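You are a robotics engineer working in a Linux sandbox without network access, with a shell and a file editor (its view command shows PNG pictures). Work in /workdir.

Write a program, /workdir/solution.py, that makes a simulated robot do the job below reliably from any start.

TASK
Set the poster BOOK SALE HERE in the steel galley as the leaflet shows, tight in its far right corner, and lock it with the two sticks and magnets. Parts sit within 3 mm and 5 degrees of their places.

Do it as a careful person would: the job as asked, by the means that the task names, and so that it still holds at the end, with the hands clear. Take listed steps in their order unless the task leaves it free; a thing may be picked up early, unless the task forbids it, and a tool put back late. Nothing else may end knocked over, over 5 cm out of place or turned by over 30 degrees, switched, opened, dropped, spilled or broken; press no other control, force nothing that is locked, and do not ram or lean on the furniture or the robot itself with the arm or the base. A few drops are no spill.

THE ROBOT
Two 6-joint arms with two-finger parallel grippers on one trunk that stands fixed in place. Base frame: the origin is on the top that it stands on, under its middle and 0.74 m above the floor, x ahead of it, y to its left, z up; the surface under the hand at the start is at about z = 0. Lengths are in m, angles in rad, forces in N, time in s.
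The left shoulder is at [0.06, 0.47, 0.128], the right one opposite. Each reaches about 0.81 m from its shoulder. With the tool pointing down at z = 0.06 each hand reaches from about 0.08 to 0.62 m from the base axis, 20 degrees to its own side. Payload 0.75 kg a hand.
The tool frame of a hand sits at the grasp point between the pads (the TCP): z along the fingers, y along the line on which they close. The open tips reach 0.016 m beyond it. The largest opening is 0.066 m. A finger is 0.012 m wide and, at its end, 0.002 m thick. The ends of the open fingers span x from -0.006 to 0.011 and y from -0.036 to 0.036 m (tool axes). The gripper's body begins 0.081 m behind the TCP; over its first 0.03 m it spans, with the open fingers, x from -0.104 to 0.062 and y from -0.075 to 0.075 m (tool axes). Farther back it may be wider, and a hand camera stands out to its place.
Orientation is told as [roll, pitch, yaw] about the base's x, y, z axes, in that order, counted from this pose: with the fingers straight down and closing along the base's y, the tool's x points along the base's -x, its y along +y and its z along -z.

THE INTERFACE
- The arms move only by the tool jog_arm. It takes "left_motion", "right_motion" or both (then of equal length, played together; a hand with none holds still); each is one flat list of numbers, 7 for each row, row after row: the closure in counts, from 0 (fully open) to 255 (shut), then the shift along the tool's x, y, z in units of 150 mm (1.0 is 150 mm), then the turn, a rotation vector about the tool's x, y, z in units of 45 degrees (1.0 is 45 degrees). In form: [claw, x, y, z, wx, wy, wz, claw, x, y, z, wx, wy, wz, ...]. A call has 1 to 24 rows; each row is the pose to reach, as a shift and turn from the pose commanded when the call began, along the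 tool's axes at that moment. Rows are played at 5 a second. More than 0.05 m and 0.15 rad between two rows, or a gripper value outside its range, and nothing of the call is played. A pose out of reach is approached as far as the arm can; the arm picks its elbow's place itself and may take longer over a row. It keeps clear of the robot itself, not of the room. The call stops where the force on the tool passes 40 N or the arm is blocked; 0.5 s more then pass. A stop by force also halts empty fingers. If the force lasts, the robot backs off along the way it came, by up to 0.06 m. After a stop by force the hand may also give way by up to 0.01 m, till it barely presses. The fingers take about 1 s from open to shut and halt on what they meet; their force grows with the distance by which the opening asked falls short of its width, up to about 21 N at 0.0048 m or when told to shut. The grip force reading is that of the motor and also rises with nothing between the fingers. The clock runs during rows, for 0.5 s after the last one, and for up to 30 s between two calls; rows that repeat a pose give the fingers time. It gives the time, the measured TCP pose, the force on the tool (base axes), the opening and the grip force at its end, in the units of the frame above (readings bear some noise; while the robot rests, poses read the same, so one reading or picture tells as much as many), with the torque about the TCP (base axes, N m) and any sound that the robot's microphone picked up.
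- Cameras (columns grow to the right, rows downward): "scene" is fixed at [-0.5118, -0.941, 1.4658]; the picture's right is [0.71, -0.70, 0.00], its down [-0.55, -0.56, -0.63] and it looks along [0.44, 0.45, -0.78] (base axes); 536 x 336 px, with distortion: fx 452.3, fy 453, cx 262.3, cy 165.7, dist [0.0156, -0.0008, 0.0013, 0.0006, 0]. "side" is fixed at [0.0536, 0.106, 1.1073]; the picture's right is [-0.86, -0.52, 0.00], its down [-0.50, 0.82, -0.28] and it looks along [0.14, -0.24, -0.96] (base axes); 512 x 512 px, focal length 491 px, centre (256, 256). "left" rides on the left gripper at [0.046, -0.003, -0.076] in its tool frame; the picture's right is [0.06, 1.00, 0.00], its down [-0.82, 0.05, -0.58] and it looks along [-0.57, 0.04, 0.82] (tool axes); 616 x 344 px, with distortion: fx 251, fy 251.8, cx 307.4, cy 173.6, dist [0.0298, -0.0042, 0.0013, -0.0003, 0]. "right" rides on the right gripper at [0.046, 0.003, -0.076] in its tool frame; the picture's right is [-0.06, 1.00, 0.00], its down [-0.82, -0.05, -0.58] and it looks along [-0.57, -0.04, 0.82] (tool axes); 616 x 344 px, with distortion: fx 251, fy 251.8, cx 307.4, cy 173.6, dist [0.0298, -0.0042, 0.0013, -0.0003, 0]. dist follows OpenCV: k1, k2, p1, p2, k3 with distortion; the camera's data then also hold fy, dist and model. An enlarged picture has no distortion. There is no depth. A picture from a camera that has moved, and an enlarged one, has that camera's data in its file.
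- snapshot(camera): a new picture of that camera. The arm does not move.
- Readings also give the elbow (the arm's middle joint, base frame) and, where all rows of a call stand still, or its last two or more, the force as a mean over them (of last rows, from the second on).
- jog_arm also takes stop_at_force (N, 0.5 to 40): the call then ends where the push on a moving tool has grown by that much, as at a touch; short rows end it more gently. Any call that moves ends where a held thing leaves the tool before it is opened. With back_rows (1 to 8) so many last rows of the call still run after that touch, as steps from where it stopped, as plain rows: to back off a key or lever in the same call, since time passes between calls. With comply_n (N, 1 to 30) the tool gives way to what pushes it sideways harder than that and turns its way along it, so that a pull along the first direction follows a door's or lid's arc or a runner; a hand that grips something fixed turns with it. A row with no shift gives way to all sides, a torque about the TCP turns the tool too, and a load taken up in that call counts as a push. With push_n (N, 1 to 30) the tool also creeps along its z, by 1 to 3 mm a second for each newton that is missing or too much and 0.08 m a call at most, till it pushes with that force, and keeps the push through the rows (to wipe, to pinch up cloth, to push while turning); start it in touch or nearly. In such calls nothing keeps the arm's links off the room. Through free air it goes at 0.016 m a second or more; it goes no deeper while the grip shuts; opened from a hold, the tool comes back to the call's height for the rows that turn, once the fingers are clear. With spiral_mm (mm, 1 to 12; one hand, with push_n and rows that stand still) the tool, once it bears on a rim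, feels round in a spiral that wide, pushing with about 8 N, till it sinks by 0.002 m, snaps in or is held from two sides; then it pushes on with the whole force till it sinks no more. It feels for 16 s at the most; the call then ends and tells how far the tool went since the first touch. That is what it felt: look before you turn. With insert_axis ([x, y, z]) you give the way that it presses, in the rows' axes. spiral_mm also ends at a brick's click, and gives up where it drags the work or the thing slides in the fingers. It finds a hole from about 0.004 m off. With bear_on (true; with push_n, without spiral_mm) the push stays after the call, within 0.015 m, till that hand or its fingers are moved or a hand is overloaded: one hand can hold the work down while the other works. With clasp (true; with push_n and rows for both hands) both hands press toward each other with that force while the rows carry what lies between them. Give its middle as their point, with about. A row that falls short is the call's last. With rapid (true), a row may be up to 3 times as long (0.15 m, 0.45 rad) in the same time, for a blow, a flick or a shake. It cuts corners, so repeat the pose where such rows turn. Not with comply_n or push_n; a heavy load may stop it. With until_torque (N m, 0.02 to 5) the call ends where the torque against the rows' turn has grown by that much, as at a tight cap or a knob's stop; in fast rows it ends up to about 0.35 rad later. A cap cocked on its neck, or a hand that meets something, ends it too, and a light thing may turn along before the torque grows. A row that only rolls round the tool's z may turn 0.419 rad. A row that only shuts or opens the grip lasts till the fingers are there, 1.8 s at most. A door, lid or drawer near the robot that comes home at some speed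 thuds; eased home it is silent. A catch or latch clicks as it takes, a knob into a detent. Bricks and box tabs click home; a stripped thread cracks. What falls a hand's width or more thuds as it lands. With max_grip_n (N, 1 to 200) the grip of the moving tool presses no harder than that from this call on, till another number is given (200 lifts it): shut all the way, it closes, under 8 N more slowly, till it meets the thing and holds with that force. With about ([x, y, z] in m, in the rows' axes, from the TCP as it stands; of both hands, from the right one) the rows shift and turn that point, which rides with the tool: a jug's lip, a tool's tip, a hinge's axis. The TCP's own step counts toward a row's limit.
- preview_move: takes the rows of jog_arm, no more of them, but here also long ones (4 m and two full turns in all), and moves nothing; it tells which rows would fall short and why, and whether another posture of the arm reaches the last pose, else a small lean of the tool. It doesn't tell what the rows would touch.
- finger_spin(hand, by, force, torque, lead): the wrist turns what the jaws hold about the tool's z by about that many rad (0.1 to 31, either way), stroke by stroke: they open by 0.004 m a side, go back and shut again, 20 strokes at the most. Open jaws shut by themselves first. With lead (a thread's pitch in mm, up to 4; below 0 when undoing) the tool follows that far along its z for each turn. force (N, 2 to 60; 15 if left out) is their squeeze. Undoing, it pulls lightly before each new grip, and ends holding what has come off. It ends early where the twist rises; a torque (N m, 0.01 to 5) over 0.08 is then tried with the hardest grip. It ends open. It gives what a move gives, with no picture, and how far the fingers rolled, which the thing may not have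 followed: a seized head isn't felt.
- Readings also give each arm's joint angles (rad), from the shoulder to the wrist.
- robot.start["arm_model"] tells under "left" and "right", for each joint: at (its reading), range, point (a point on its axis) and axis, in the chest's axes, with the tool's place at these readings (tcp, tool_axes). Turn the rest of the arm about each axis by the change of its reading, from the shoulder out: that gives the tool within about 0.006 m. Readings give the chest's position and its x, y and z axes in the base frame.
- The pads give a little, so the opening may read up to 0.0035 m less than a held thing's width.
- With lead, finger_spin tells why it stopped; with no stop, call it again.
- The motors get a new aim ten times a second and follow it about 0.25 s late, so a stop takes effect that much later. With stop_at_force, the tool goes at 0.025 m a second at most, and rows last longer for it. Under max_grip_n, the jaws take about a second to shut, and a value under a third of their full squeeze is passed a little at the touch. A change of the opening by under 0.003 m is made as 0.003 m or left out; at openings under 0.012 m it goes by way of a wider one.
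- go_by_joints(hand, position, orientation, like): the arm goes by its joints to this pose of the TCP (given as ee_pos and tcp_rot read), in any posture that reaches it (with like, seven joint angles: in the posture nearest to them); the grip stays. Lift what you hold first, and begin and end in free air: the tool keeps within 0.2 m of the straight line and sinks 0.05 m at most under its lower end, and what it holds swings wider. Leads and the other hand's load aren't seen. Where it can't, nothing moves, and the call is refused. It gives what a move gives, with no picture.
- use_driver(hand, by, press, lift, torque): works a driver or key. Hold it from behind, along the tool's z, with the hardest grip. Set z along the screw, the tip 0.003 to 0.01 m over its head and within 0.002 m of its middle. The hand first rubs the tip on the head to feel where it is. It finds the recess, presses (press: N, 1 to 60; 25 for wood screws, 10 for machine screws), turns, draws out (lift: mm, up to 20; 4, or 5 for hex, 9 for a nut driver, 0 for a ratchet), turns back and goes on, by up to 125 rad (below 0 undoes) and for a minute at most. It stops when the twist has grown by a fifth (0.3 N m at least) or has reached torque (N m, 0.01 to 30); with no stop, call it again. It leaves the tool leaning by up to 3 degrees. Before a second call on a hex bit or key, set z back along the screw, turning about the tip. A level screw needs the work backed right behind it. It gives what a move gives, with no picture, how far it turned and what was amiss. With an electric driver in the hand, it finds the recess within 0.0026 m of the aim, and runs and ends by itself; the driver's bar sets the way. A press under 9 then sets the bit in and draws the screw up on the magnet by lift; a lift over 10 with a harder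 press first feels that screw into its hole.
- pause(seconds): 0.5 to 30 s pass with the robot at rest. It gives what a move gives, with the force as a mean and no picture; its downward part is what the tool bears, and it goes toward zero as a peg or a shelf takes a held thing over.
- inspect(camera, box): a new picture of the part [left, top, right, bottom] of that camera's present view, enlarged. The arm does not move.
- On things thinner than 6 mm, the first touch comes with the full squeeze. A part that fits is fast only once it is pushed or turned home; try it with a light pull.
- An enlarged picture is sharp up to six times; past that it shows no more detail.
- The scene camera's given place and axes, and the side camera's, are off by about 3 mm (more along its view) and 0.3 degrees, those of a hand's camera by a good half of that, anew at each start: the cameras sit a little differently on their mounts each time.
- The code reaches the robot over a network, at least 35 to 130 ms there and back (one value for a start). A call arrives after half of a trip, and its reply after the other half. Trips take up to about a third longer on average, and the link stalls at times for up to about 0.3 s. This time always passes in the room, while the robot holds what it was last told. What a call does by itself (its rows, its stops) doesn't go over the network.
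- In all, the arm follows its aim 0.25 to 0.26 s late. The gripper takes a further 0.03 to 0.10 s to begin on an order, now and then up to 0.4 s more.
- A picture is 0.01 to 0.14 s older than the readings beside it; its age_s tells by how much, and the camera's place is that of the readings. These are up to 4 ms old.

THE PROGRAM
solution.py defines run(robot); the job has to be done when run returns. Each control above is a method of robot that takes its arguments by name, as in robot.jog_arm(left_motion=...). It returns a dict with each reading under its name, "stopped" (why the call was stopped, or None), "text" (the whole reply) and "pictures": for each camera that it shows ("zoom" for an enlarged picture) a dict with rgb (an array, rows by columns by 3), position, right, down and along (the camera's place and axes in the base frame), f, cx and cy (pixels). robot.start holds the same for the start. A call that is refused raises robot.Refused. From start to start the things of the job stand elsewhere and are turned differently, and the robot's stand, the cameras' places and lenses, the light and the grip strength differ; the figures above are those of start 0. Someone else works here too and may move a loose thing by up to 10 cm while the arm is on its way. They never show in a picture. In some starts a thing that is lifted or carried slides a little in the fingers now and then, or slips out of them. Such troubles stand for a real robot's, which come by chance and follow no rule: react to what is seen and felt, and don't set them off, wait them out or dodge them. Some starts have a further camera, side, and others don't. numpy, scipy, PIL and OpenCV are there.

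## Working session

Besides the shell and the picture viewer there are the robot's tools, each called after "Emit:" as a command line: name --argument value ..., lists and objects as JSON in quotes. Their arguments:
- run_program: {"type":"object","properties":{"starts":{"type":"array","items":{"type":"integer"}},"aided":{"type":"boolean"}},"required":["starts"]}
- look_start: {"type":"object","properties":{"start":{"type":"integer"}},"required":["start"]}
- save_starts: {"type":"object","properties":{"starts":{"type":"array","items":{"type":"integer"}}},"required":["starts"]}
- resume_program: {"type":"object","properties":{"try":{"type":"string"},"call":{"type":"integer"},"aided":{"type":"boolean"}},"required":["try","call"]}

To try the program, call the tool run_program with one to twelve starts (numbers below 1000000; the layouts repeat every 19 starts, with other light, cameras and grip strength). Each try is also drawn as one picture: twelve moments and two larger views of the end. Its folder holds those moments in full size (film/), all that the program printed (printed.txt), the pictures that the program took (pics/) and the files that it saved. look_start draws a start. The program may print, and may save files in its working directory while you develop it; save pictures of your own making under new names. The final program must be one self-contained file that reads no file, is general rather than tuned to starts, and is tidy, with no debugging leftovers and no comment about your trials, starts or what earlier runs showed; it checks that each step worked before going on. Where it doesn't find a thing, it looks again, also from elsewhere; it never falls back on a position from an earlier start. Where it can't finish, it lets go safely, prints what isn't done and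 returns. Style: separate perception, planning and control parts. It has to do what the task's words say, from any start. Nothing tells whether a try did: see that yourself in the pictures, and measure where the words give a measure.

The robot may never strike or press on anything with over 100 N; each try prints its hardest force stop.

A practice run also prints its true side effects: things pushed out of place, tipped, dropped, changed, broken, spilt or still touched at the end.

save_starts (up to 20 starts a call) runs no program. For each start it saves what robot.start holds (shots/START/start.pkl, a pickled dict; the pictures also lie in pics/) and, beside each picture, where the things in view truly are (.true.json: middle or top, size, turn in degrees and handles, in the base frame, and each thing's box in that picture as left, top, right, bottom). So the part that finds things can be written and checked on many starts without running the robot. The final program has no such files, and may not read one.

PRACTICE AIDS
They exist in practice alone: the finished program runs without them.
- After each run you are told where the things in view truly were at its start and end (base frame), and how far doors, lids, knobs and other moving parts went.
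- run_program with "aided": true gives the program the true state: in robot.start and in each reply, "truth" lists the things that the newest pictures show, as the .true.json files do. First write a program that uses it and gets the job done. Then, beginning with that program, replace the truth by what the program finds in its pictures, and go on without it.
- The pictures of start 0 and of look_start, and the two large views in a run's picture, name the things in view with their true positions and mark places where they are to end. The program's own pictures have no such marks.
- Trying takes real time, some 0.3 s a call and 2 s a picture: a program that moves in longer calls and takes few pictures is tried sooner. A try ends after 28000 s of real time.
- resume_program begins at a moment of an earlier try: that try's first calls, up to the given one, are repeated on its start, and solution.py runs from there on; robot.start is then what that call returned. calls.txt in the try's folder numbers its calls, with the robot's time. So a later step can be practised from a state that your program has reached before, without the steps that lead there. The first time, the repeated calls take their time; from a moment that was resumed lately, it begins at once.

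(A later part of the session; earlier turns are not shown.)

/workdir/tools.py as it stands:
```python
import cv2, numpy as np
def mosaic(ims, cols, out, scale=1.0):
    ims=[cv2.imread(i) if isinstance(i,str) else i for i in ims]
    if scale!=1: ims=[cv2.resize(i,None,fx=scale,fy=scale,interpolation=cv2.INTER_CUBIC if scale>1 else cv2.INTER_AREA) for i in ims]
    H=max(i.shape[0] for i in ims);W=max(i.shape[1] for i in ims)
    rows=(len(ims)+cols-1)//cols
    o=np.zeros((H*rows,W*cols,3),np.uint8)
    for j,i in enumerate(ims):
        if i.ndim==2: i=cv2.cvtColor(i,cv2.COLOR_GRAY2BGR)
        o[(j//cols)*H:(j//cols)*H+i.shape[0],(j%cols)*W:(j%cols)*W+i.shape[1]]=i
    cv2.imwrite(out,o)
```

```bash
cd /workdir; d=$(ls -d runs/* | tail -1); cat $d/printed.txt; ls $d $d/pics | head -30
```

```text
t: 3.8
left_ee_pos: [0.2544, 0.449, 0.2962]
left_tcp_rot: [0.004, 0.014, 0.0]
left_ft_force: [8.7, -1.7, 5.1]
left_wrist_torque: [-0.08, -0.33, 0.01]
left_finger_gap: 0.0659
left_grasp_force: 0.0
left_joint angles: [0.11, -0.501, 0.0, 1.815, -0.002, 1.841, 0.108]
left_elbow: [-0.031, 0.4797, 0.4202]
right_ee_pos: [0.3784, -0.0799, 0.0788]
right_tcp_rot: [-0.005, 0.007, 0.0]
right_ft_force: [1.0, 3.3, 5.6]
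right_wrist_torque: [-0.19, 0.2, -0.03]
right_finger_gap: 0.0659
right_grasp_force: 0.2
right_joint angles: [0.885, 0.576, 0.0, 1.227, 0.002, 1.349, 0.883]
right_elbow: [0.1949, -0.3052, 0.3471]
right joints allow a turn about the tool's z of: [2.094, -3.84]
chest position: [-0.0001, -0.0001, 0.128]
chest axes: [[1.0, 0.0, 0.0], [0.0, 1.0, 0.0], [0.0, 0.0, 1.0]] dict_keys(['stopped', 'text', 't', 'left_ee_pos', 'left_tcp_rot', 'left_ft_force', 'left_wrist_torque', 'left_finger_gap', 'left_grasp_force', 'left_joint angles', 'left_elbow', 'right_ee_pos', 'right_tcp_rot', 'right_ft_force', 'right_wrist_torque', 'right_finger_gap', 'right_grasp_force', 'right_joint angles', 'right_elbow', "right joints allow a turn about the tool's z of", 'chest position', 'chest axes', 'pictures']) dict_keys([]) 1.0604712963104248
[0.3785, -0.0801, 0.0776] [0.885, 0.578, 0.0, 1.227, 0.002, 1.347, 0.883]
[0.3784, -0.0803, 0.0771] [0.885, 0.578, 0.0, 1.229, 0.002, 1.346, 0.883]
[0.3786, -0.0805, 0.0768] [0.885, 0.578, 0.0, 1.23, 0.002, 1.346, 0.883]
[ 0.383 -0.08   0.08 ] [0.3789, -0.0814, 0.0743] [-0.01, 0.012, 0.002] [0.883, 0.583, 0.0, 1.229, 0.002, 1.346, 0.88] [-9.4, -9.9, -0.8] 9.4 7.7
[ 0.386 -0.08   0.08 ] [0.3823, -0.0818, 0.0733] [-0.012, 0.012, 0.002] [0.876, 0.59, 0.0, 1.22, 0.002, 1.349, 0.874] [-12.0, -13.8, -2.2] 10.2 8.8
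[ 0.389 -0.08   0.08 ] [0.3853, -0.0819, 0.0731] [-0.012, 0.012, 0.0] [0.871, 0.599, 0.0, 1.208, 0.002, 1.354, 0.869] [-11.7, -13.8, -2.8] 10.9 9.7
[ 0.392 -0.08   0.08 ] [0.3876, -0.0822, 0.0725] [-0.012, 0.012, 0.0] [0.869, 0.604, 0.0, 1.199, 0.002, 1.356, 0.866] [-11.2, -13.2, -1.2] 11.7 11.0
[ 0.389 -0.08   0.08 ] [0.3884, -0.0823, 0.0722] [-0.012, 0.012, 0.0] [0.867, 0.606, 0.0, 1.197, 0.002, 1.358, 0.866] [1.3, 0.7, 2.8] 12.5 12.0
[ 0.386 -0.08   0.08 ] [0.3862, -0.0821, 0.0697] [-0.016, 0.016, 0.0] [0.871, 0.606, 0.0, 1.206, 0.002, 1.353, 0.869] [6.0, 5.5, 2.7] 13.5 13.1
[ 0.383 -0.08   0.08 ] [0.3831, -0.0827, 0.0668] [-0.021, 0.019, 0.0] [0.874, 0.606, 0.0, 1.216, 0.002, 1.349, 0.873] [8.4, 10.2, 1.6] 14.3 14.0
[ 0.38 -0.08  0.08] [0.3793, -0.0828, 0.0635] [-0.026, 0.024, 0.002] [0.88, 0.606, 0.0, 1.229, 0.002, 1.346, 0.878] [10.3, 10.9, 0.4] 15.1 15.0
[ 0.377 -0.08   0.08 ] [0.3766, -0.0832, 0.0599] [-0.031, 0.028, 0.002] [0.883, 0.604, 0.0, 1.241, 0.002, 1.339, 0.881] [11.8, 14.9, 0.1] 15.9 15.9
[ 0.374 -0.08   0.08 ] [0.3738, -0.0834, 0.0583] [-0.035, 0.03, 0.0] [0.888, 0.602, 0.0, 1.25, 0.002, 1.335, 0.885] [12.4, 15.2, -0.2] 16.7 16.9
[ 0.371 -0.08   0.08 ] [0.3702, -0.0832, 0.0584] [-0.035, 0.03, 0.0] [0.894, 0.595, 0.0, 1.264, 0.002, 1.328, 0.892] [12.6, 14.8, -0.5] 17.4 18.3
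[ 0.368 -0.08   0.08 ] [0.3682, -0.0833, 0.0588] [-0.035, 0.03, 0.0] [0.897, 0.59, 0.0, 1.272, 0.002, 1.326, 0.895] [11.9, 15.5, -0.9] 18.2 19.1
[ 0.371 -0.08   0.08 ] [0.3679, -0.0833, 0.0584] [-0.035, 0.03, 0.0] [0.897, 0.59, 0.0, 1.274, 0.002, 1.325, 0.895] [2.5, 3.8, -4.4] 19.0 20.0
[ 0.374 -0.08   0.08 ] [0.3694, -0.0835, 0.0597] [-0.033, 0.028, 0.0] [0.895, 0.59, 0.0, 1.269, 0.002, 1.328, 0.892] [-3.7, -4.6, -4.6] 19.8 21.0
[ 0.377 -0.08   0.08 ] [0.3721, -0.0826, 0.0631] [-0.026, 0.024, 0.0] [0.892, 0.59, 0.0, 1.258, 0.002, 1.332, 0.888] [-6.3, -7.3, -5.0] 20.6 22.0
[ 0.38 -0.08  0.08] [0.3769, -0.0814, 0.0684] [-0.018, 0.017, 0.002] [0.885, 0.59, 0.0, 1.239, 0.002, 1.339, 0.883] [-9.1, -10.6, -2.9] 21.4 22.9
[ 0.38  -0.077  0.08 ] [0.3788, -0.0794, 0.0727] [-0.012, 0.012, 0.002] [0.885, 0.59, 0.0, 1.222, 0.002, 1.346, 0.883] [-10.9, -15.1, -2.3] 22.2 23.9
[ 0.38  -0.074  0.08 ] [0.3788, -0.0771, 0.0728] [-0.012, 0.012, 0.002] [0.888, 0.597, 0.0, 1.211, 0.002, 1.351, 0.885] [-11.1, -13.8, -2.5] 23.0 25.4
[ 0.38  -0.071  0.08 ] [0.379, -0.0747, 0.072] [-0.012, 0.012, 0.002] [0.892, 0.606, 0.0, 1.199, 0.002, 1.356, 0.888] [-10.7, -14.6, -1.7] 23.8 26.3
[ 0.38  -0.068  0.08 ] [0.3791, -0.0709, 0.0728] [-0.012, 0.012, 0.0] [0.895, 0.616, 0.0, 1.178, 0.002, 1.365, 0.894] [-10.9, -14.6, -1.5] 24.6 27.3
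[ 0.38  -0.071  0.08 ] [0.3792, -0.0707, 0.072] [-0.012, 0.012, 0.0] [0.895, 0.616, 0.0, 1.18, 0.002, 1.363, 0.894] [4.7, 6.5, 4.4] 25.4 28.4
[ 0.38  -0.074  0.08 ] [0.3785, -0.0729, 0.0692] [-0.017, 0.016, 0.0] [0.894, 0.616, 0.0, 1.19, 0.002, 1.36, 0.892] [5.9, 9.0, 3.2] 26.1 29.5
[ 0.38  -0.077  0.08 ] [0.3783, -0.0772, 0.0644] [-0.024, 0.023, 0.0] [0.888, 0.616, 0.0, 1.206, 0.002, 1.353, 0.887] [9.3, 11.2, 1.4] 26.9 30.6
[ 0.38 -0.08  0.08] [0.3783, -0.0799, 0.0614] [-0.03, 0.026, 0.002] [0.885, 0.614, 0.0, 1.218, 0.002, 1.349, 0.883] [9.9, 13.0, 0.5] 27.8 31.7
[ 0.38  -0.083  0.08 ] [0.377, -0.0837, 0.0582] [-0.035, 0.031, 0.002] [0.883, 0.611, 0.0, 1.237, 0.002, 1.34, 0.88] [11.9, 15.5, -0.4] 28.6 33.3
[ 0.38  -0.086  0.08 ] [0.3777, -0.0866, 0.0579] [-0.035, 0.031, 0.0] [0.878, 0.602, 0.0, 1.251, 0.002, 1.333, 0.876] [12.7, 15.7, -1.3] 29.3 34.3
[ 0.38  -0.089  0.08 ] [0.3774, -0.0902, 0.0595] [-0.033, 0.031, 0.0] [0.874, 0.59, 0.0, 1.267, 0.002, 1.33, 0.871] [12.3, 15.8, 0.0] 30.1 35.4
[ 0.38  -0.092  0.08 ] [0.378, -0.093, 0.0588] [-0.033, 0.031, 0.0] [0.869, 0.585, 0.0, 1.279, 0.002, 1.323, 0.867] [11.7, 15.4, -1.4] 30.9 36.6
[ 0.38  -0.089  0.08 ] [0.378, -0.093, 0.0589] [-0.033, 0.031, 0.0] [0.869, 0.585, 0.0, 1.279, 0.002, 1.323, 0.867] [-1.1, -2.1, -5.2] 31.7 37.9
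[ 0.38  -0.086  0.08 ] [0.3781, -0.0903, 0.0613] [-0.028, 0.026, 0.0] [0.873, 0.585, 0.0, 1.272, 0.002, 1.325, 0.871] [-4.7, -6.5, -4.8] 32.5 38.9
[ 0.38  -0.083  0.08 ] [0.3782, -0.0873, 0.0645] [-0.023, 0.021, 0.002] [0.876, 0.585, 0.0, 1.26, 0.002, 1.33, 0.874] [-7.3, -8.9, -3.6] 33.3 40.1
[ 0.38 -0.08  0.08] [0.3787, -0.0834, 0.0696] [-0.016, 0.015, 0.002] [0.881, 0.585, 0.0, 1.243, 0.002, 1.337, 0.878] [-9.7, -11.8, -2.7] 34.1 41.5
[ 0.38  -0.08   0.083] [0.3783, -0.0833, 0.0715] [-0.019, 0.017, 0.002] [0.881, 0.585, 0.0, 1.236, 0.002, 1.347, 0.878] [-8.5, -12.1, -3.9] 34.9 42.5
[ 0.38  -0.08   0.086] [0.3779, -0.0835, 0.073] [-0.021, 0.02, 0.002] [0.881, 0.585, 0.0, 1.23, 0.002, 1.356, 0.88] [-7.7, -9.3, -3.6] 35.7 43.5
[ 0.38  -0.08   0.089] [0.3781, -0.0828, 0.0753] [-0.021, 0.02, 0.002] [0.881, 0.585, 0.0, 1.222, 0.002, 1.365, 0.88] [-7.2, -10.7, -3.6] 36.5 44.4
[ 0.38  -0.08   0.092] [0.378, -0.0828, 0.0766] [-0.023, 0.021, 0.002] [0.881, 0.585, 0.0, 1.218, 0.002, 1.372, 0.88] [-6.8, -8.6, -3.9] 37.2 45.4
[ 0.38  -0.08   0.089] [0.3781, -0.0823, 0.0768] [-0.021, 0.021, 0.002] [0.883, 0.585, 0.0, 1.216, 0.002, 1.37, 0.88] [1.3, -0.3, 0.3] 38.0 46.3
[ 0.38  -0.08   0.086] [0.3793, -0.0812, 0.0765] [-0.016, 0.014, 0.002] [0.883, 0.585, 0.0, 1.218, 0.002, 1.36, 0.88] [6.1, 8.8, 2.9] 38.8 47.3
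[ 0.38  -0.08   0.083] [0.3788, -0.0814, 0.0744] [-0.014, 0.014, 0.002] [0.883, 0.585, 0.0, 1.225, 0.002, 1.353, 0.88] [4.8, 5.4, 4.3] 39.6 48.6
[ 0.38 -0.08  0.08] [0.3793, -0.0811, 0.0733] [-0.012, 0.012, 0.002] [0.883, 0.585, 0.0, 1.229, 0.002, 1.346, 0.88] [3.5, 6.5, 4.8] 40.4 49.5
[ 0.38  -0.08   0.077] [0.379, -0.0812, 0.071] [-0.01, 0.011, 0.002] [0.883, 0.585, 0.0, 1.237, 0.002, 1.335, 0.88] [5.2, 5.8, 3.9] 41.2 50.5
[ 0.38  -0.08   0.074] [0.3792, -0.0815, 0.0687] [-0.009, 0.009, 0.002] [0.883, 0.585, 0.0, 1.244, 0.002, 1.325, 0.88] [4.1, 4.9, 4.0] 42.0 51.6
[ 0.38  -0.08   0.071] [0.3797, -0.0807, 0.0682] [-0.005, 0.007, 0.001] [0.883, 0.586, 0.0, 1.244, 0.002, 1.319, 0.88] [2.6, 2.5, 4.9] 42.8 52.6
[ 0.38  -0.08   0.068] [0.3799, -0.0804, 0.0657] [-0.005, 0.005, 0.002] [0.883, 0.588, 0.0, 1.248, 0.002, 1.312, 0.88] [2.1, 2.3, 4.6] 43.6 53.5
[ 0.38  -0.08   0.071] [0.3797, -0.0805, 0.0653] [-0.005, 0.007, 0.002] [0.883, 0.588, 0.0, 1.25, 0.002, 1.311, 0.88] [2.4, 3.5, 3.2] 44.4 54.4
[ 0.38  -0.08   0.074] [0.3784, -0.0821, 0.0653] [-0.014, 0.012, 0.002] [0.883, 0.59, 0.0, 1.25, 0.002, 1.321, 0.88] [-5.4, -6.8, -2.0] 45.3 55.9
[ 0.38  -0.08   0.077] [0.3776, -0.0831, 0.0656] [-0.017, 0.018, 0.002] [0.883, 0.59, 0.0, 1.248, 0.002, 1.33, 0.88] [-8.6, -10.6, -4.1] 46.1 56.9
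[ 0.38 -0.08  0.08] [0.3772, -0.0834, 0.0661] [-0.021, 0.019, 0.001] [0.883, 0.59, 0.0, 1.246, 0.002, 1.335, 0.88] [-7.8, -9.8, -4.5] 46.9 57.9
runs/004_start1:
calls.txt
film
film.png
log.pkl
pics
printed.txt
solution.py

runs/004_start1/pics:
000_left.json
000_left.png
000_right.json
000_right.png
000_scene.json
000_scene.png
000_side.json
000_side.png
```

```bash
cd /workdir; cat > kin.py <<'EOF'
import numpy as np
from scipy.spatial.transform import Rotation as Rot
R0=np.diag([-1.,1,-1])
def rotm(rpy): return Rot.from_euler('xyz',rpy).as_matrix()@R0
def rpy(R): return Rot.from_matrix(R@R0).as_euler('xyz')
def expm(w): return Rot.from_rotvec(w).as_matrix()
def logm(R): return Rot.from_matrix(R).as_rotvec()
J=[0,1,3,4,5,6]
class Kin:
    def __init__(s,m,chest=(0,0,0.128)):
        s.at=np.array(m['at'])[J]; s.pt=np.array(m['point'])[J]+chest; s.ax=np.array(m['axis'])[J]; s.ax/=np.linalg.norm(s.ax,axis=1)[:,None]
        s.tcp=np.array(m['tcp'])+chest; u,_,v=np.linalg.svd(np.array(m['tool_axes']).T); s.R=u@v; s.range=np.array(m['range'])[J]
    def fk(s,q,jac=False):
        R=np.eye(3);t=np.zeros(3);A=[];P=[]
        for i in range(6):
            A.append(R@s.ax[i]);P.append(R@s.pt[i]+t)
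            r=expm(s.ax[i]*(q[i]-s.at[i])); t=t+R@(s.pt[i]-r@s.pt[i]); R=R@r
        p=R@s.tcp+t; Rt=R@s.R
        if not jac: return p,Rt
        A=np.array(A);P=np.array(P)
        return p,Rt,np.vstack([np.cross(A,p-P).T,A.T])
    def ik(s,p,R,q):
        q=np.array(q,float)
        for _ in range(50):
            a,b,Jm=s.fk(q,True); e=np.r_[p-a,logm(R@b.T)]
            if np.abs(e).max()<1e-7: break
            d=np.linalg.solve(Jm.T@Jm+1e-6*np.eye(6),Jm.T@e); q+=d*min(1,0.3/np.abs(d).max())
        return q
EOF
python3 -c "
from kin import *
import pickle
np.set_printoptions(precision=1,suppress=True,linewidth=200)
log,m=pickle.load(open('runs/004_start1/log.pkl','rb'))
K={h:Kin(m[h]) for h in m}
prev=None
for l in log:
    h=l['hand'];r=l['r'];k=K[h]
    q=np.array(r[h+'_joint angles'])[J]
    qm=k.ik(np.array(r[h+'_ee_pos']),rotm(r[h+'_tcp_rot']),q)
    qc=k.ik(l['p'],l['R'],q)
    print(l['kind'],(k.fk(q)[0]-r[h+'_ee_pos'])*1e3,'err',(qm-qc)*1e3,'dq',(qc-prev)*1e3 if prev is not None else '');prev=qc
"
```

```text
go [ 0.1  0.1 -0.1] err [ 8.  22.2 -3.8 -2.6 -5.   5.2] dq 
go [-0.6 -0.1 -0.7] err [ 2.9  4.4 -0.7  2.3  4.6  2.7] dq [ 778.4 1065.4 -676.     0.4 -389.7  778.4]
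jog [-0.  -0.4 -0.4] err [ 1.7  3.7 -2.3  2.3  6.9  1.2] dq [   0.    26.8   89.7    0.  -116.4   -0.1]
pause [ 0.1  0.1 -0.2] err [1.3 4.4 0.6 2.3 3.3 0.7] dq [ 0. -0.  0.  0. -0. -0.]
pause [-0.1  0.  -0.2] err [1.4 5.7 0.1 1.8 4.7 0.9] dq [ 0. -0.  0. -0. -0.  0.]
pause [-0.4  0.  -0.2] err [0.8 5.9 0.9 1.8 3.8 0.4] dq [ 0. -0.  0. -0. -0.  0.]
jog [0.1 0.3 0. ] err [ 3.4  2.7 14.9  3.  -2.3  0.6] dq [ -4.6   7.1 -12.3  -0.    5.2  -4.6]
jog [ 0.3 -0.4  0.1] err [ 2.7  4.5 15.3  1.6 -2.8  0.3] dq [ -4.5   7.2 -12.5  -0.    5.3  -4.5]
jog [ 0.4 -0.6 -0.8] err [ 2.6  4.2 16.3  1.5 -3.6  2.2] dq [ -4.5   7.3 -12.7  -0.    5.4  -4.5]
jog [-0.   0.4 -0.1] err [ 3.2  2.1 22.1  1.4 -7.3  2.8] dq [ -4.5   7.4 -12.9  -0.    5.5  -4.5]
jog [-0.  -0.2 -0.2] err [-2.6 11.4  6.8  1.4 -1.3 -2.9] dq [ 4.5 -7.4 12.9  0.  -5.5  4.5]
jog [-0.3 -0.2 -0.3] err [-3.7 20.5 -0.3  2.   2.4 -4.3] dq [ 4.5 -7.3 12.7  0.  -5.4  4.5]
jog [ 0.4 -0.1 -0.3] err [-4.  25.6  1.   1.1  1.7 -4.5] dq [ 4.5 -7.2 12.5  0.  -5.3  4.5]
jog [-0.  -0.3 -0.7] err [-3.2 31.9  1.7  1.9  1.8 -6. ] dq [ 4.6 -7.1 12.3  0.  -5.2  4.6]
jog [ 0.3 -0.4  0.5] err [-4.2 39.8  0.5  1.9  1.4 -7.1] dq [ 4.6 -7.  12.1  0.  -5.1  4.6]
jog [0.2 0.1 0.5] err [-4.4 44.6 -1.9  1.2  3.4 -5.3] dq [ 4.6 -6.9 11.9  0.  -5.   4.6]
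jog [ 0.2  0.2 -0.1] err [-3.3 43.7 -0.5  1.5  2.8 -4.3] dq [ 4.7 -6.8 11.7  0.  -4.9  4.7]
jog [ 0.   0.  -0.3] err [-5.1 45.3 -4.3  1.6  5.1 -6.1] dq [ 4.7 -6.7 11.5  0.  -4.8  4.7]
jog [ 0.1 -0.3 -0.4] err [ 0.1 38.3  9.   1.7 -1.3 -0.9] dq [ -4.7   6.7 -11.5  -0.    4.8  -4.7]
jog [-0.1 -0.  -0.3] err [ 2.3 30.9 17.2  1.2 -4.8  1.5] dq [ -4.7   6.8 -11.7  -0.    4.9  -4.7]
jog [-0.2 -0.1 -0.6] err [ 3.4 23.3 18.3  2.4 -6.3  2.5] dq [ -4.6   6.9 -11.9  -0.    5.   -4.6]
jog [ 0.2 -0.4 -0.5] err [ 2.3 17.6  9.5  1.8 -2.4 -0.3] dq [ -4.6   7.  -12.1  -0.    5.1  -4.6]
jog [0.3 0.1 0.1] err [-1.8  9.3  9.   1.7 -1.4 -4.3] dq [  3.8   8.7 -15.    0.    6.3   3.8]
jog [ 0.2 -0.  -0.3] err [-2.7  7.1 12.4  1.7 -2.6 -5.1] dq [  3.7   8.8 -15.2   0.    6.5   3.7]
jog [-0.5  0.2 -0.6] err [-3.7  6.4 16.3  1.8 -5.8 -6.2] dq [  3.7   8.9 -15.5   0.    6.6   3.7]
jog [ 0.2 -0.1 -0.4] err [-2.9  8.1 10.4  1.9 -1.7 -3.4] dq [  3.7   9.  -15.8   0.    6.7   3.7]
jog [ 0.1 -0.4 -0.2] err [ 0.9 18.7 -5.3  1.9  3.5  0.4] dq [-3.7 -9.  15.8 -0.  -6.7 -3.7]
jog [-0.1 -0.1 -0.3] err [ 2.9 26.8 -9.7  1.9  6.2  2.4] dq [-3.7 -8.9 15.5 -0.  -6.6 -3.7]
jog [ 0.6 -0.1 -0.1] err [ 1.3 34.4 -6.2  2.8  5.   0.4] dq [-3.7 -8.8 15.2 -0.  -6.5 -3.7]
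jog [ 0.2 -0.2  0.5] err [  2.3  43.1 -10.8   1.1   7.4  -0.3] dq [-3.8 -8.7 15.  -0.  -6.3 -3.8]
jog [ 0.2  0.4 -0.2] err [ 3.1 46.3 -4.8  1.7  5.2  0.1] dq [-3.8 -8.5 14.7 -0.  -6.2 -3.8]
jog [0.2 0.3 0.6] err [ 2.2 48.5 -7.3  1.5  5.5  1.2] dq [-3.8 -8.4 14.5 -0.  -6.1 -3.8]
jog [0.  0.2 0.5] err [ 1.4 43.5 -3.7  2.6  5.4  0.2] dq [-3.9 -8.3 14.3 -0.  -5.9 -3.9]
jog [0.3 0.1 0.2] err [ 0.8 46.2 -5.6  2.4  4.7 -0.3] dq [-3.9 -8.2 14.  -0.  -5.8 -3.9]
jog [0.3 0.1 0.1] err [-3.1 37.9  8.2  2.4 -0.9 -4.2] dq [  3.9   8.2 -14.    0.    5.8   3.9]
jog [-0.3 -0.1 -0.3] err [-3.4 29.5 14.   2.  -5.3 -4.3] dq [  3.9   8.3 -14.3   0.    5.9   3.9]
jog [-0.  -0.3 -0.1] err [-3.3 21.2 17.1  1.4 -7.1 -5.9] dq [  3.8   8.4 -14.5   0.    6.1   3.8]
jog [-0.3 -0.  -0.3] err [-2.8 12.9 13.5  1.4 -4.5 -5.3] dq [  3.8   8.5 -14.7   0.    6.2   3.8]
jog [ 0.  -0.2 -0.2] err [-1.9 15.7 12.5  1.  -2.7 -4.3] dq [ 0.  -2.6 -5.8 -0.   8.4  0. ]
jog [ 0.3 -0.1  0.1] err [-2.  17.8 14.   2.1 -2.9 -4.7] dq [-0.  -2.5 -6.  -0.   8.5  0. ]
jog [ 0.4 -0.5  0.1] err [-1.4 20.6 11.5  2.1 -3.2 -4.1] dq [ 0.  -2.4 -6.1 -0.   8.5  0. ]
jog [ 0.3 -0.8  0. ] err [-1.1 23.1 13.   1.6 -5.  -3.7] dq [-0.  -2.3 -6.3 -0.   8.6  0. ]
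jog [-0.   0.1  0.4] err [-1.1 21.2  5.4  2.9  3.  -3.9] dq [ 0.   2.3  6.3  0.  -8.6 -0. ]
jog [-0.3  0.1  0.1] err [-0.7 18.8  0.1  0.6  2.3 -2.9] dq [-0.   2.4  6.1  0.  -8.5 -0. ]
jog [-0.1 -0.1  0.1] err [-0.7 15.3  3.1  1.9  1.3 -3.2] dq [-0.   2.5  6.   0.  -8.5 -0. ]
jog [-0.4 -0.1  0. ] err [-1.  13.7 -0.7  1.7  3.9 -3.4] dq [-0.   2.6  5.8  0.  -8.4 -0. ]
jog [-0.1 -0.  -0. ] err [-0.8 10.6  2.3  2.2  1.8 -3.4] dq [-0.   2.6  5.7  0.  -8.4 -0. ]
jog [-0.3  0.3  0.3] err [-1.1  8.2  4.1  1.2  0.4 -3.5] dq [-0.   2.7  5.6  0.  -8.3 -0. ]
jog [-0.   0.4  0.2] err [-1.3  6.1 -0.9  2.3  3.1 -2.9] dq [-0.   2.8  5.4  0.  -8.3 -0. ]
jog [-0.1  0.3  0.6] err [-0.6  6.  -2.5  0.7  3.6 -2.8] dq [ 0.   2.9  5.3  0.  -8.2 -0. ]
jog [-0.2  0.1  0.4] err [-1.   9.5  3.2  2.3 -4.3 -3.7] dq [ 0.  -2.9 -5.3 -0.   8.2  0. ]
jog [-0.2  0.  -0.6] err [-0.3 12.2  8.9  0.4 -2.6 -2.5] dq [ 0.  -2.8 -5.4 -0.   8.3  0. ]
jog [-0.2  0.1 -0.3] err [-1.4 14.4 14.4  3.1 -4.2 -4.4] dq [ 0.  -2.7 -5.6 -0.   8.3  0. ]
jog [-0.1  0.  -0.2] err [-0.5 17.5 17.6  1.4 -6.9 -2.1] dq [ 0.  -2.6 -5.7 -0.   8.4  0. ]
```

```bash
cd /workdir; cat kin.py > solution.py; cat >> solution.py <<'EOF'
import pickle,time
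class A:
    def __init__(s,robot,hand,log): s.r=robot;s.h=hand;s.log=log;s.claw=0;s.k=Kin(robot.start['arm_model'][hand])
    def rec(s,r,kind):
        s.log.append(dict(hand=s.h,kind=kind,p=s.p.copy(),R=s.R.copy(),r={k:v for k,v in r.items() if k not in('truth','text')},wall=time.time()))
    def go(s,p,o):
        r=s.r.go_by_joints(hand=s.h,position=list(p),orientation=list(o)); s.p=np.array(p,float); s.R=rotm(o); s.rec(r,'go'); return r
    def jog(s,p,R=None,step=0.04,hold=0,**kw):
        p=np.array(p,float); R=s.R if R is None else R
        d=s.R.T@(p-s.p); w=Rot.from_matrix(s.R.T@R).as_rotvec()
        n=int(max(1,np.ceil(np.linalg.norm(d)/step),np.ceil(np.linalg.norm(w)/0.14)))
        rows=[]
        for i in list(range(1,n+1))+[n]*hold: rows+=[s.claw,*(d*i/n/0.15),*(w*i/n/(np.pi/4))]
        r=s.r.jog_arm(**{s.h+'_motion':[float(x) for x in rows]},**kw); s.p=p; s.R=R; s.rec(r,'jog'); return r
    def snap(s):
        r=s.r.snapshot(camera=s.h); s.rec(r,'snap')
def proj(p,X):
    d=np.array(X)-p['position']
    return p['cx']+p['f']*(d@p['right'])/(d@p['along']), p['cy']+p['f']*(d@p['down'])/(d@p['along'])
def ori(yaw,lean): return expm([0,0,np.radians(yaw)])@expm([0,-np.radians(lean),0])@R0
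def run(robot):
    log=[];t0=time.time()
    L=A(robot,'left',log);Rr=A(robot,'right',log)
    L.go([0.25,0.45,0.3],[0,0,0]); Rr.go([0.25,-0.45,0.3],[0,0,0])
    for a,sg in ((Rr,-1),(L,1)):
        for (x,y,z,yaw,lean) in [(0.20,0.40,0.22,0,0),(0.40,0.35,0.22,0,0),(0.22,0.15,0.22,0,0),(0.36,0.12,0.2,0,0),(0.36,0.05,0.12,0,20),(0.36,0.05,0.12,-90,20),(0.33,0.1,0.12,-90,0),(0.33,0.1,0.15,-170,-10),(0.33,0.1,0.15,-40,0),(0.33,0.1,0.15,80,-15),(0.3,0.3,0.12,40,0),(0.3,0.45,0.3,0,0)]:
            a.claw=255 if yaw==-40 else 0
            a.jog([x,sg*y,z],ori(sg*yaw,lean),hold=1); a.snap()
    Rr.go([0.1,-0.75,0.35],[0,0,-1.2]); L.go([0.1,0.75,0.35],[0,0,1.2])
    fixed=[]
    for c in ('scene','side'):
        if c not in robot.start['pictures']: continue
        p=robot.snapshot(camera=c)['pictures'][c]; fixed.append((c,p))
        for y in (-0.3,0,0.3):
            uv=np.array([proj(p,[x,y+dy,0.02]) for x in (0.2,0.5) for dy in (-0.16,0.16)])
            H,W=p['rgb'].shape[:2]
            b=np.r_[np.maximum(uv.min(0),0),np.minimum(uv.max(0),[W,H])]
            try: fixed.append((c,robot.inspect(camera=c,box=[int(v) for v in b])['pictures']['zoom']))
            except robot.Refused as e: print(e)
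    pickle.dump((log,robot.start['arm_model'],fixed),open('log.pkl','wb'))
    print(time.time()-t0)
EOF
```

```text
(no output)
```

Emit:
run_program --starts '[0,1,2,3,4,5]' --aided true

```text
start 0: the program ran to its end; ended at 68 s after 60 calls; force stops 0; side effects: none; picture: runs/005_start0/film.png
truly, at the start (base frame, m): letter b block middle [0.214, -0.514, 0.018], turned -48.0 degrees; letter o block middle [0.165, 0.277, 0.012], turned -160.0 degrees; letter o block middle [0.486, -0.431, 0.021], turned 97.0 degrees; letter k block middle [0.255, 0.134, 0.021], turned -93.0 degrees; thin spacing strip middle [0.492, 0.001, 0.017], turned -72.0 degrees; letter s block middle [0.17, -0.23, 0.012], turned 46.0 degrees; letter a block middle [0.397, 0.342, 0.019], turned -168.0 degrees; letter l block middle [0.316, 0.163, 0.021], turned -116.0 degrees; letter e block middle [0.176, 0.031, 0.012], turned -133.0 degrees; thin spacing strip middle [0.449, 0.177, 0.017], turned -172.0 degrees; letter h block middle [0.496, 0.228, 0.021], turned 149.0 degrees; letter e block middle [0.229, -0.432, 0.021], turned -124.0 degrees; letter r block middle [0.236, -0.23, 0.021], turned 49.0 degrees; letter e block middle [0.379, -0.514, 0.018], turned 84.0 degrees; long side stick middle [0.405, -0.295, 0.017], turned -90.0 degrees; short foot stick middle [0.492, -0.257, 0.017], turned -89.0 degrees
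truly, at the end (base frame, m): letter b block middle [0.214, -0.514, 0.018], turned -48.0 degrees; letter o block middle [0.165, 0.277, 0.012], turned -160.0 degrees; letter o block middle [0.486, -0.431, 0.021], turned 97.0 degrees; letter k block middle [0.255, 0.134, 0.021], turned -93.0 degrees; thin spacing strip middle [0.492, 0.001, 0.017], turned -72.0 degrees; letter s block middle [0.17, -0.23, 0.012], turned 46.0 degrees; letter a block middle [0.397, 0.342, 0.019], turned -168.0 degrees; letter l block middle [0.316, 0.163, 0.021], turned -116.0 degrees; letter e block middle [0.176, 0.031, 0.012], turned -133.0 degrees; thin spacing strip middle [0.449, 0.177, 0.017], turned -172.0 degrees; letter h block middle [0.496, 0.228, 0.021], turned 149.0 degrees; letter e block middle [0.229, -0.432, 0.021], turned -124.0 degrees; letter r block middle [0.236, -0.23, 0.021], turned 49.0 degrees; letter e block middle [0.379, -0.514, 0.018], turned 84.0 degrees; long side stick middle [0.405, -0.295, 0.017], turned -90.0 degrees; short foot stick middle [0.492, -0.257, 0.017], turned -89.0 degrees
113.05329036712646

start 1: the program ran to its end; ended at 69 s after 60 calls; force stops 0; side effects: none; picture: runs/005_start1/film.png
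truly, at the start (base frame, m): letter b block middle [0.137, -0.113, 0.012], turned 33.0 degrees; letter o block middle [0.166, 0.276, 0.012], turned 139.0 degrees; letter o block middle [0.339, -0.396, 0.021], turned -25.0 degrees; letter k block middle [0.199, 0.375, 0.018], turned 41.0 degrees; thin spacing strip middle [0.405, 0.165, 0.017], turned -90.0 degrees; letter s block middle [0.256, -0.238, 0.021], turned 22.0 degrees; letter a block middle [0.336, 0.212, 0.021], turned 45.0 degrees; letter l block middle [0.365, 0.36, 0.021], turned -50.0 degrees; letter e block middle [0.238, 0.135, 0.021], turned 75.0 degrees; thin spacing strip middle [0.5, 0.151, 0.017], turned -99.0 degrees; letter h block middle [0.357, 0.273, 0.021], turned 7.0 degrees; letter e block middle [0.186, -0.317, 0.016], turned -107.0 degrees; letter r block middle [0.271, -0.171, 0.021], turned 103.0 degrees; letter e block middle [0.427, -0.416, 0.021], turned 171.0 degrees; long side stick middle [0.405, -0.245, 0.017], turned -90.0 degrees; short foot stick middle [0.46, -0.245, 0.017], turned -90.0 degrees
truly, at the end (base frame, m): letter b block middle [0.137, -0.113, 0.012], turned 33.0 degrees; letter o block middle [0.166, 0.276, 0.012], turned 139.0 degrees; letter o block middle [0.339, -0.396, 0.021], turned -25.0 degrees; letter k block middle [0.199, 0.375, 0.018], turned 41.0 degrees; thin spacing strip middle [0.405, 0.165, 0.017], turned -90.0 degrees; letter s block middle [0.256, -0.238, 0.021], turned 22.0 degrees; letter a block middle [0.336, 0.212, 0.021], turned 45.0 degrees; letter l block middle [0.365, 0.36, 0.021], turned -50.0 degrees; letter e block middle [0.238, 0.135, 0.021], turned 75.0 degrees; thin spacing strip middle [0.5, 0.151, 0.017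], turned -99.0 degrees; letter h block middle [0.357, 0.273, 0.021], turned 7.0 degrees; letter e block middle [0.186, -0.317, 0.016], turned -107.0 degrees; letter r block middle [0.271, -0.171, 0.021], turned 103.0 degrees; letter e block middle [0.427, -0.416, 0.021], turned 171.0 degrees; long side stick middle [0.405, -0.245, 0.017], turned -90.0 degrees; short foot stick middle [0.46, -0.245, 0.017], turned -90.0 degrees
112.0725450515747

start 2: the program ran to its end; ended at 70 s after 60 calls; force stops 0; side effects: none; picture: runs/005_start2/film.png
truly, at the start (base frame, m): letter b block middle [0.215, -0.276, 0.021], turned 24.0 degrees; letter o block middle [0.217, 0.417, 0.021], turned -180.0 degrees; letter o block middle [0.358, -0.211, 0.021], turned 77.0 degrees; letter k block middle [0.089, 0.213, 0.012], turned 133.0 degrees; thin spacing strip middle [0.383, 0.352, 0.017], turned -160.0 degrees; letter s block middle [0.275, -0.147, 0.021], turned 30.0 degrees; letter a block middle [0.508, 0.233, 0.021], turned 87.0 degrees; letter l block middle [0.514, 0.17, 0.02], turned 123.0 degrees; letter e block middle [0.254, 0.203, 0.021], turned -113.0 degrees; thin spacing strip middle [0.44, 0.433, 0.017], turned 176.0 degrees; letter h block middle [0.325, 0.478, 0.021], turned 91.0 degrees; letter e block middle [0.163, 0.076, 0.012], turned -144.0 degrees; letter r block middle [0.195, -0.101, 0.017], turned 127.0 degrees; letter e block middle [0.463, -0.349, 0.021], turned 154.0 degrees; long side stick middle [0.405, -0.145, 0.017], turned -90.0 degrees; short foot stick middle [0.46, -0.131, 0.017], turned -111.0 degrees
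truly, at the end (base frame, m): letter b block middle [0.215, -0.276, 0.021], turned 24.0 degrees; letter o block middle [0.217, 0.417, 0.021], turned -180.0 degrees; letter o block middle [0.358, -0.211, 0.021], turned 77.0 degrees; letter k block middle [0.089, 0.213, 0.012], turned 133.0 degrees; thin spacing strip middle [0.383, 0.352, 0.017], turned -160.0 degrees; letter s block middle [0.275, -0.147, 0.021], turned 30.0 degrees; letter a block middle [0.508, 0.233, 0.021], turned 87.0 degrees; letter l block middle [0.514, 0.17, 0.02], turned 123.0 degrees; letter e block middle [0.254, 0.203, 0.021], turned -113.0 degrees; thin spacing strip middle [0.44, 0.433, 0.017], turned 176.0 degrees; letter h block middle [0.325, 0.478, 0.021], turned 91.0 degrees; letter e block middle [0.163, 0.076, 0.012], turned -144.0 degrees; letter r block middle [0.195, -0.101, 0.017], turned 127.0 degrees; letter e block middle [0.463, -0.349, 0.021], turned 154.0 degrees; long side stick middle [0.405, -0.145, 0.017], turned -90.0 degrees; short foot stick middle [0.46, -0.131, 0.017], turned -111.0 degrees
117.33888816833496

start 3: the program ran to its end; ended at 69 s after 60 calls; force stops 0; side effects: none; picture: runs/005_start3/film.png
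truly, at the start (base frame, m): letter b block middle [0.218, -0.307, 0.021], turned 18.0 degrees; letter o block middle [0.217, 0.395, 0.017], turned 93.0 degrees; letter o block middle [0.312, -0.283, 0.021], turned 89.0 degrees; letter k block middle [0.146, -0.087, 0.012], turned 52.0 degrees; thin spacing strip middle [0.481, 0.02, 0.017], turned 79.0 degrees; letter s block middle [0.255, -0.254, 0.021], turned -90.0 degrees; letter a block middle [0.322, 0.347, 0.021], turned -167.0 degrees; letter l block middle [0.386, 0.342, 0.021], turned -170.0 degrees; letter e block middle [0.282, 0.113, 0.021], turned -21.0 degrees; thin spacing strip middle [0.505, 0.344, 0.017], turned -51.0 degrees; letter h block middle [0.5, 0.124, 0.021], turned 88.0 degrees; letter e block middle [0.127, -0.191, 0.012], turned 172.0 degrees; letter r block middle [0.218, -0.193, 0.021], turned 19.0 degrees; letter e block middle [0.346, -0.35, 0.021], turned -79.0 degrees; long side stick middle [0.385, -0.219, 0.017], turned -93.0 degrees; short foot stick middle [0.468, -0.334, 0.017], turned -101.0 degrees
truly, at the end (base frame, m): letter b block middle [0.218, -0.307, 0.021], turned 18.0 degrees; letter o block middle [0.217, 0.395, 0.017], turned 93.0 degrees; letter o block middle [0.312, -0.283, 0.021], turned 89.0 degrees; letter k block middle [0.146, -0.087, 0.012], turned 52.0 degrees; thin spacing strip middle [0.481, 0.02, 0.017], turned 79.0 degrees; letter s block middle [0.255, -0.254, 0.021], turned -90.0 degrees; letter a block middle [0.322, 0.347, 0.021], turned -167.0 degrees; letter l block middle [0.386, 0.342, 0.021], turned -170.0 degrees; letter e block middle [0.282, 0.113, 0.021], turned -21.0 degrees; thin spacing strip middle [0.505, 0.344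, 0.017], turned -51.0 degrees; letter h block middle [0.5, 0.124, 0.021], turned 88.0 degrees; letter e block middle [0.127, -0.191, 0.012], turned 172.0 degrees; letter r block middle [0.218, -0.193, 0.021], turned 19.0 degrees; letter e block middle [0.346, -0.35, 0.021], turned -79.0 degrees; long side stick middle [0.385, -0.219, 0.017], turned -93.0 degrees; short foot stick middle [0.468, -0.334, 0.017], turned -101.0 degrees
112.01181817054749

start 4: the program ran to its end; ended at 67 s after 60 calls; force stops 0; side effects: none; picture: runs/005_start4/film.png
truly, at the start (base frame, m): letter b block middle [0.26, -0.4, 0.021], turned 9.0 degrees; letter o block middle [0.171, 0.363, 0.012], turned -54.0 degrees; letter o block middle [0.333, -0.254, 0.021], turned -88.0 degrees; letter k block middle [0.248, 0.313, 0.021], turned 173.0 degrees; thin spacing strip middle [0.516, 0.235, 0.016], turned 131.0 degrees; letter s block middle [0.255, -0.254, 0.021], turned -90.0 degrees; letter a block middle [0.506, 0.104, 0.021], turned 120.0 degrees; letter l block middle [0.324, 0.302, 0.021], turned -153.0 degrees; letter e block middle [0.176, 0.006, 0.012], turned -16.0 degrees; thin spacing strip middle [0.468, 0.336, 0.017], turned -173.0 degrees; letter h block middle [0.317, 0.198, 0.021], turned 77.0 degrees; letter e block middle [0.165, -0.285, 0.012], turned -174.0 degrees; letter r block middle [0.213, -0.2, 0.021], turned -3.0 degrees; letter e block middle [0.308, -0.339, 0.021], turned -2.0 degrees; long side stick middle [0.405, -0.245, 0.017], turned -90.0 degrees; short foot stick middle [0.492, -0.276, 0.017], turned 89.0 degrees
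truly, at the end (base frame, m): letter b block middle [0.26, -0.4, 0.021], turned 9.0 degrees; letter o block middle [0.171, 0.363, 0.012], turned -54.0 degrees; letter o block middle [0.333, -0.254, 0.021], turned -88.0 degrees; letter k block middle [0.248, 0.313, 0.021], turned 173.0 degrees; thin spacing strip middle [0.516, 0.235, 0.016], turned 131.0 degrees; letter s block middle [0.255, -0.254, 0.021], turned -90.0 degrees; letter a block middle [0.506, 0.104, 0.021], turned 120.0 degrees; letter l block middle [0.324, 0.302, 0.021], turned -153.0 degrees; letter e block middle [0.176, 0.006, 0.012], turned -16.0 degrees; thin spacing strip middle [0.468, 0.336, 0.017], turned -173.0 degrees; letter h block middle [0.317, 0.198, 0.021], turned 77.0 degrees; letter e block middle [0.165, -0.285, 0.012], turned -174.0 degrees; letter r block middle [0.213, -0.2, 0.021], turned -3.0 degrees; letter e block middle [0.308, -0.339, 0.021], turned -2.0 degrees; long side stick middle [0.405, -0.245, 0.017], turned -90.0 degrees; short foot stick middle [0.492, -0.276, 0.017], turned 89.0 degrees
110.08023810386658

start 5: the program ran to its end; ended at 69 s after 60 calls; force stops 0; side effects: none; picture: runs/005_start5/film.png
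truly, at the start (base frame, m): letter b block middle [0.114, -0.089, 0.012], turned 161.0 degrees; letter o block middle [0.286, 0.481, 0.021], turned 119.0 degrees; letter o block middle [0.304, -0.285, 0.021], turned -20.0 degrees; letter k block middle [0.276, 0.401, 0.021], turned -111.0 degrees; thin spacing strip middle [0.499, 0.141, 0.017], turned 56.0 degrees; letter s block middle [0.242, -0.17, 0.021], turned -163.0 degrees; letter a block middle [0.291, 0.26, 0.021], turned -172.0 degrees; letter l block middle [0.372, 0.378, 0.021], turned 47.0 degrees; letter e block middle [0.174, 0.211, 0.012], turned 120.0 degrees; thin spacing strip middle [0.482, 0.3, 0.017], turned 34.0 degrees; letter h block middle [0.369, 0.454, 0.021], turned -133.0 degrees; letter e block middle [0.17, -0.279, 0.012], turned 2.0 degrees; letter r block middle [0.255, -0.091, 0.021], turned -88.0 degrees; letter e block middle [0.298, -0.365, 0.018], turned 158.0 degrees; long side stick middle [0.405, -0.145, 0.017], turned -90.0 degrees; short foot stick middle [0.477, -0.185, 0.017], turned -87.0 degrees
truly, at the end (base frame, m): letter b block middle [0.114, -0.089, 0.012], turned 161.0 degrees; letter o block middle [0.286, 0.481, 0.021], turned 119.0 degrees; letter o block middle [0.304, -0.285, 0.021], turned -20.0 degrees; letter k block middle [0.276, 0.401, 0.021], turned -111.0 degrees; thin spacing strip middle [0.499, 0.141, 0.017], turned 56.0 degrees; letter s block middle [0.242, -0.17, 0.021], turned -163.0 degrees; letter a block middle [0.291, 0.26, 0.021], turned -172.0 degrees; letter l block middle [0.372, 0.378, 0.021], turned 47.0 degrees; letter e block middle [0.174, 0.211, 0.012], turned 120.0 degrees; thin spacing strip middle [0.482, 0.3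, 0.017], turned 34.0 degrees; letter h block middle [0.369, 0.454, 0.021], turned -133.0 degrees; letter e block middle [0.17, -0.279, 0.012], turned 2.0 degrees; letter r block middle [0.255, -0.091, 0.021], turned -88.0 degrees; letter e block middle [0.298, -0.365, 0.018], turned 158.0 degrees; long side stick middle [0.405, -0.145, 0.017], turned -90.0 degrees; short foot stick middle [0.477, -0.185, 0.017], turned -87.0 degrees
114.83748435974121
```

```bash
cd /workdir; tail -n 3 runs/00[5-9]*/printed.txt runs/01*/printed.txt; df -h . | tail -1
```

```text
==> runs/005_start0/printed.txt <==
113.05329036712646

==> runs/005_start1/printed.txt <==
112.0725450515747

==> runs/005_start2/printed.txt <==
117.33888816833496

==> runs/005_start3/printed.txt <==
112.01181817054749

==> runs/005_start4/printed.txt <==
110.08023810386658

==> runs/005_start5/printed.txt <==
114.83748435974121
/dev/vda        252G  1.7G   80G   3% /tail: cannot open 'runs/01*/printed.txt' for reading: No such file or directory
```

```bash
cd /workdir
python3 -c "
from tools import *
import pickle
log,m,fx=pickle.load(open('runs/005_start1/log.pkl','rb'))
ims=[l['r']['pictures'][l['hand']]['rgb'][:,:,::-1] for l in log if l['kind']=='snap']
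mosaic(ims[:12],3,'tmp/a.png')
mosaic([p['rgb'][:,:,::-1] for c,p in fx],4,'tmp/b.png',0.95)
"
```

```text
(no output)
```

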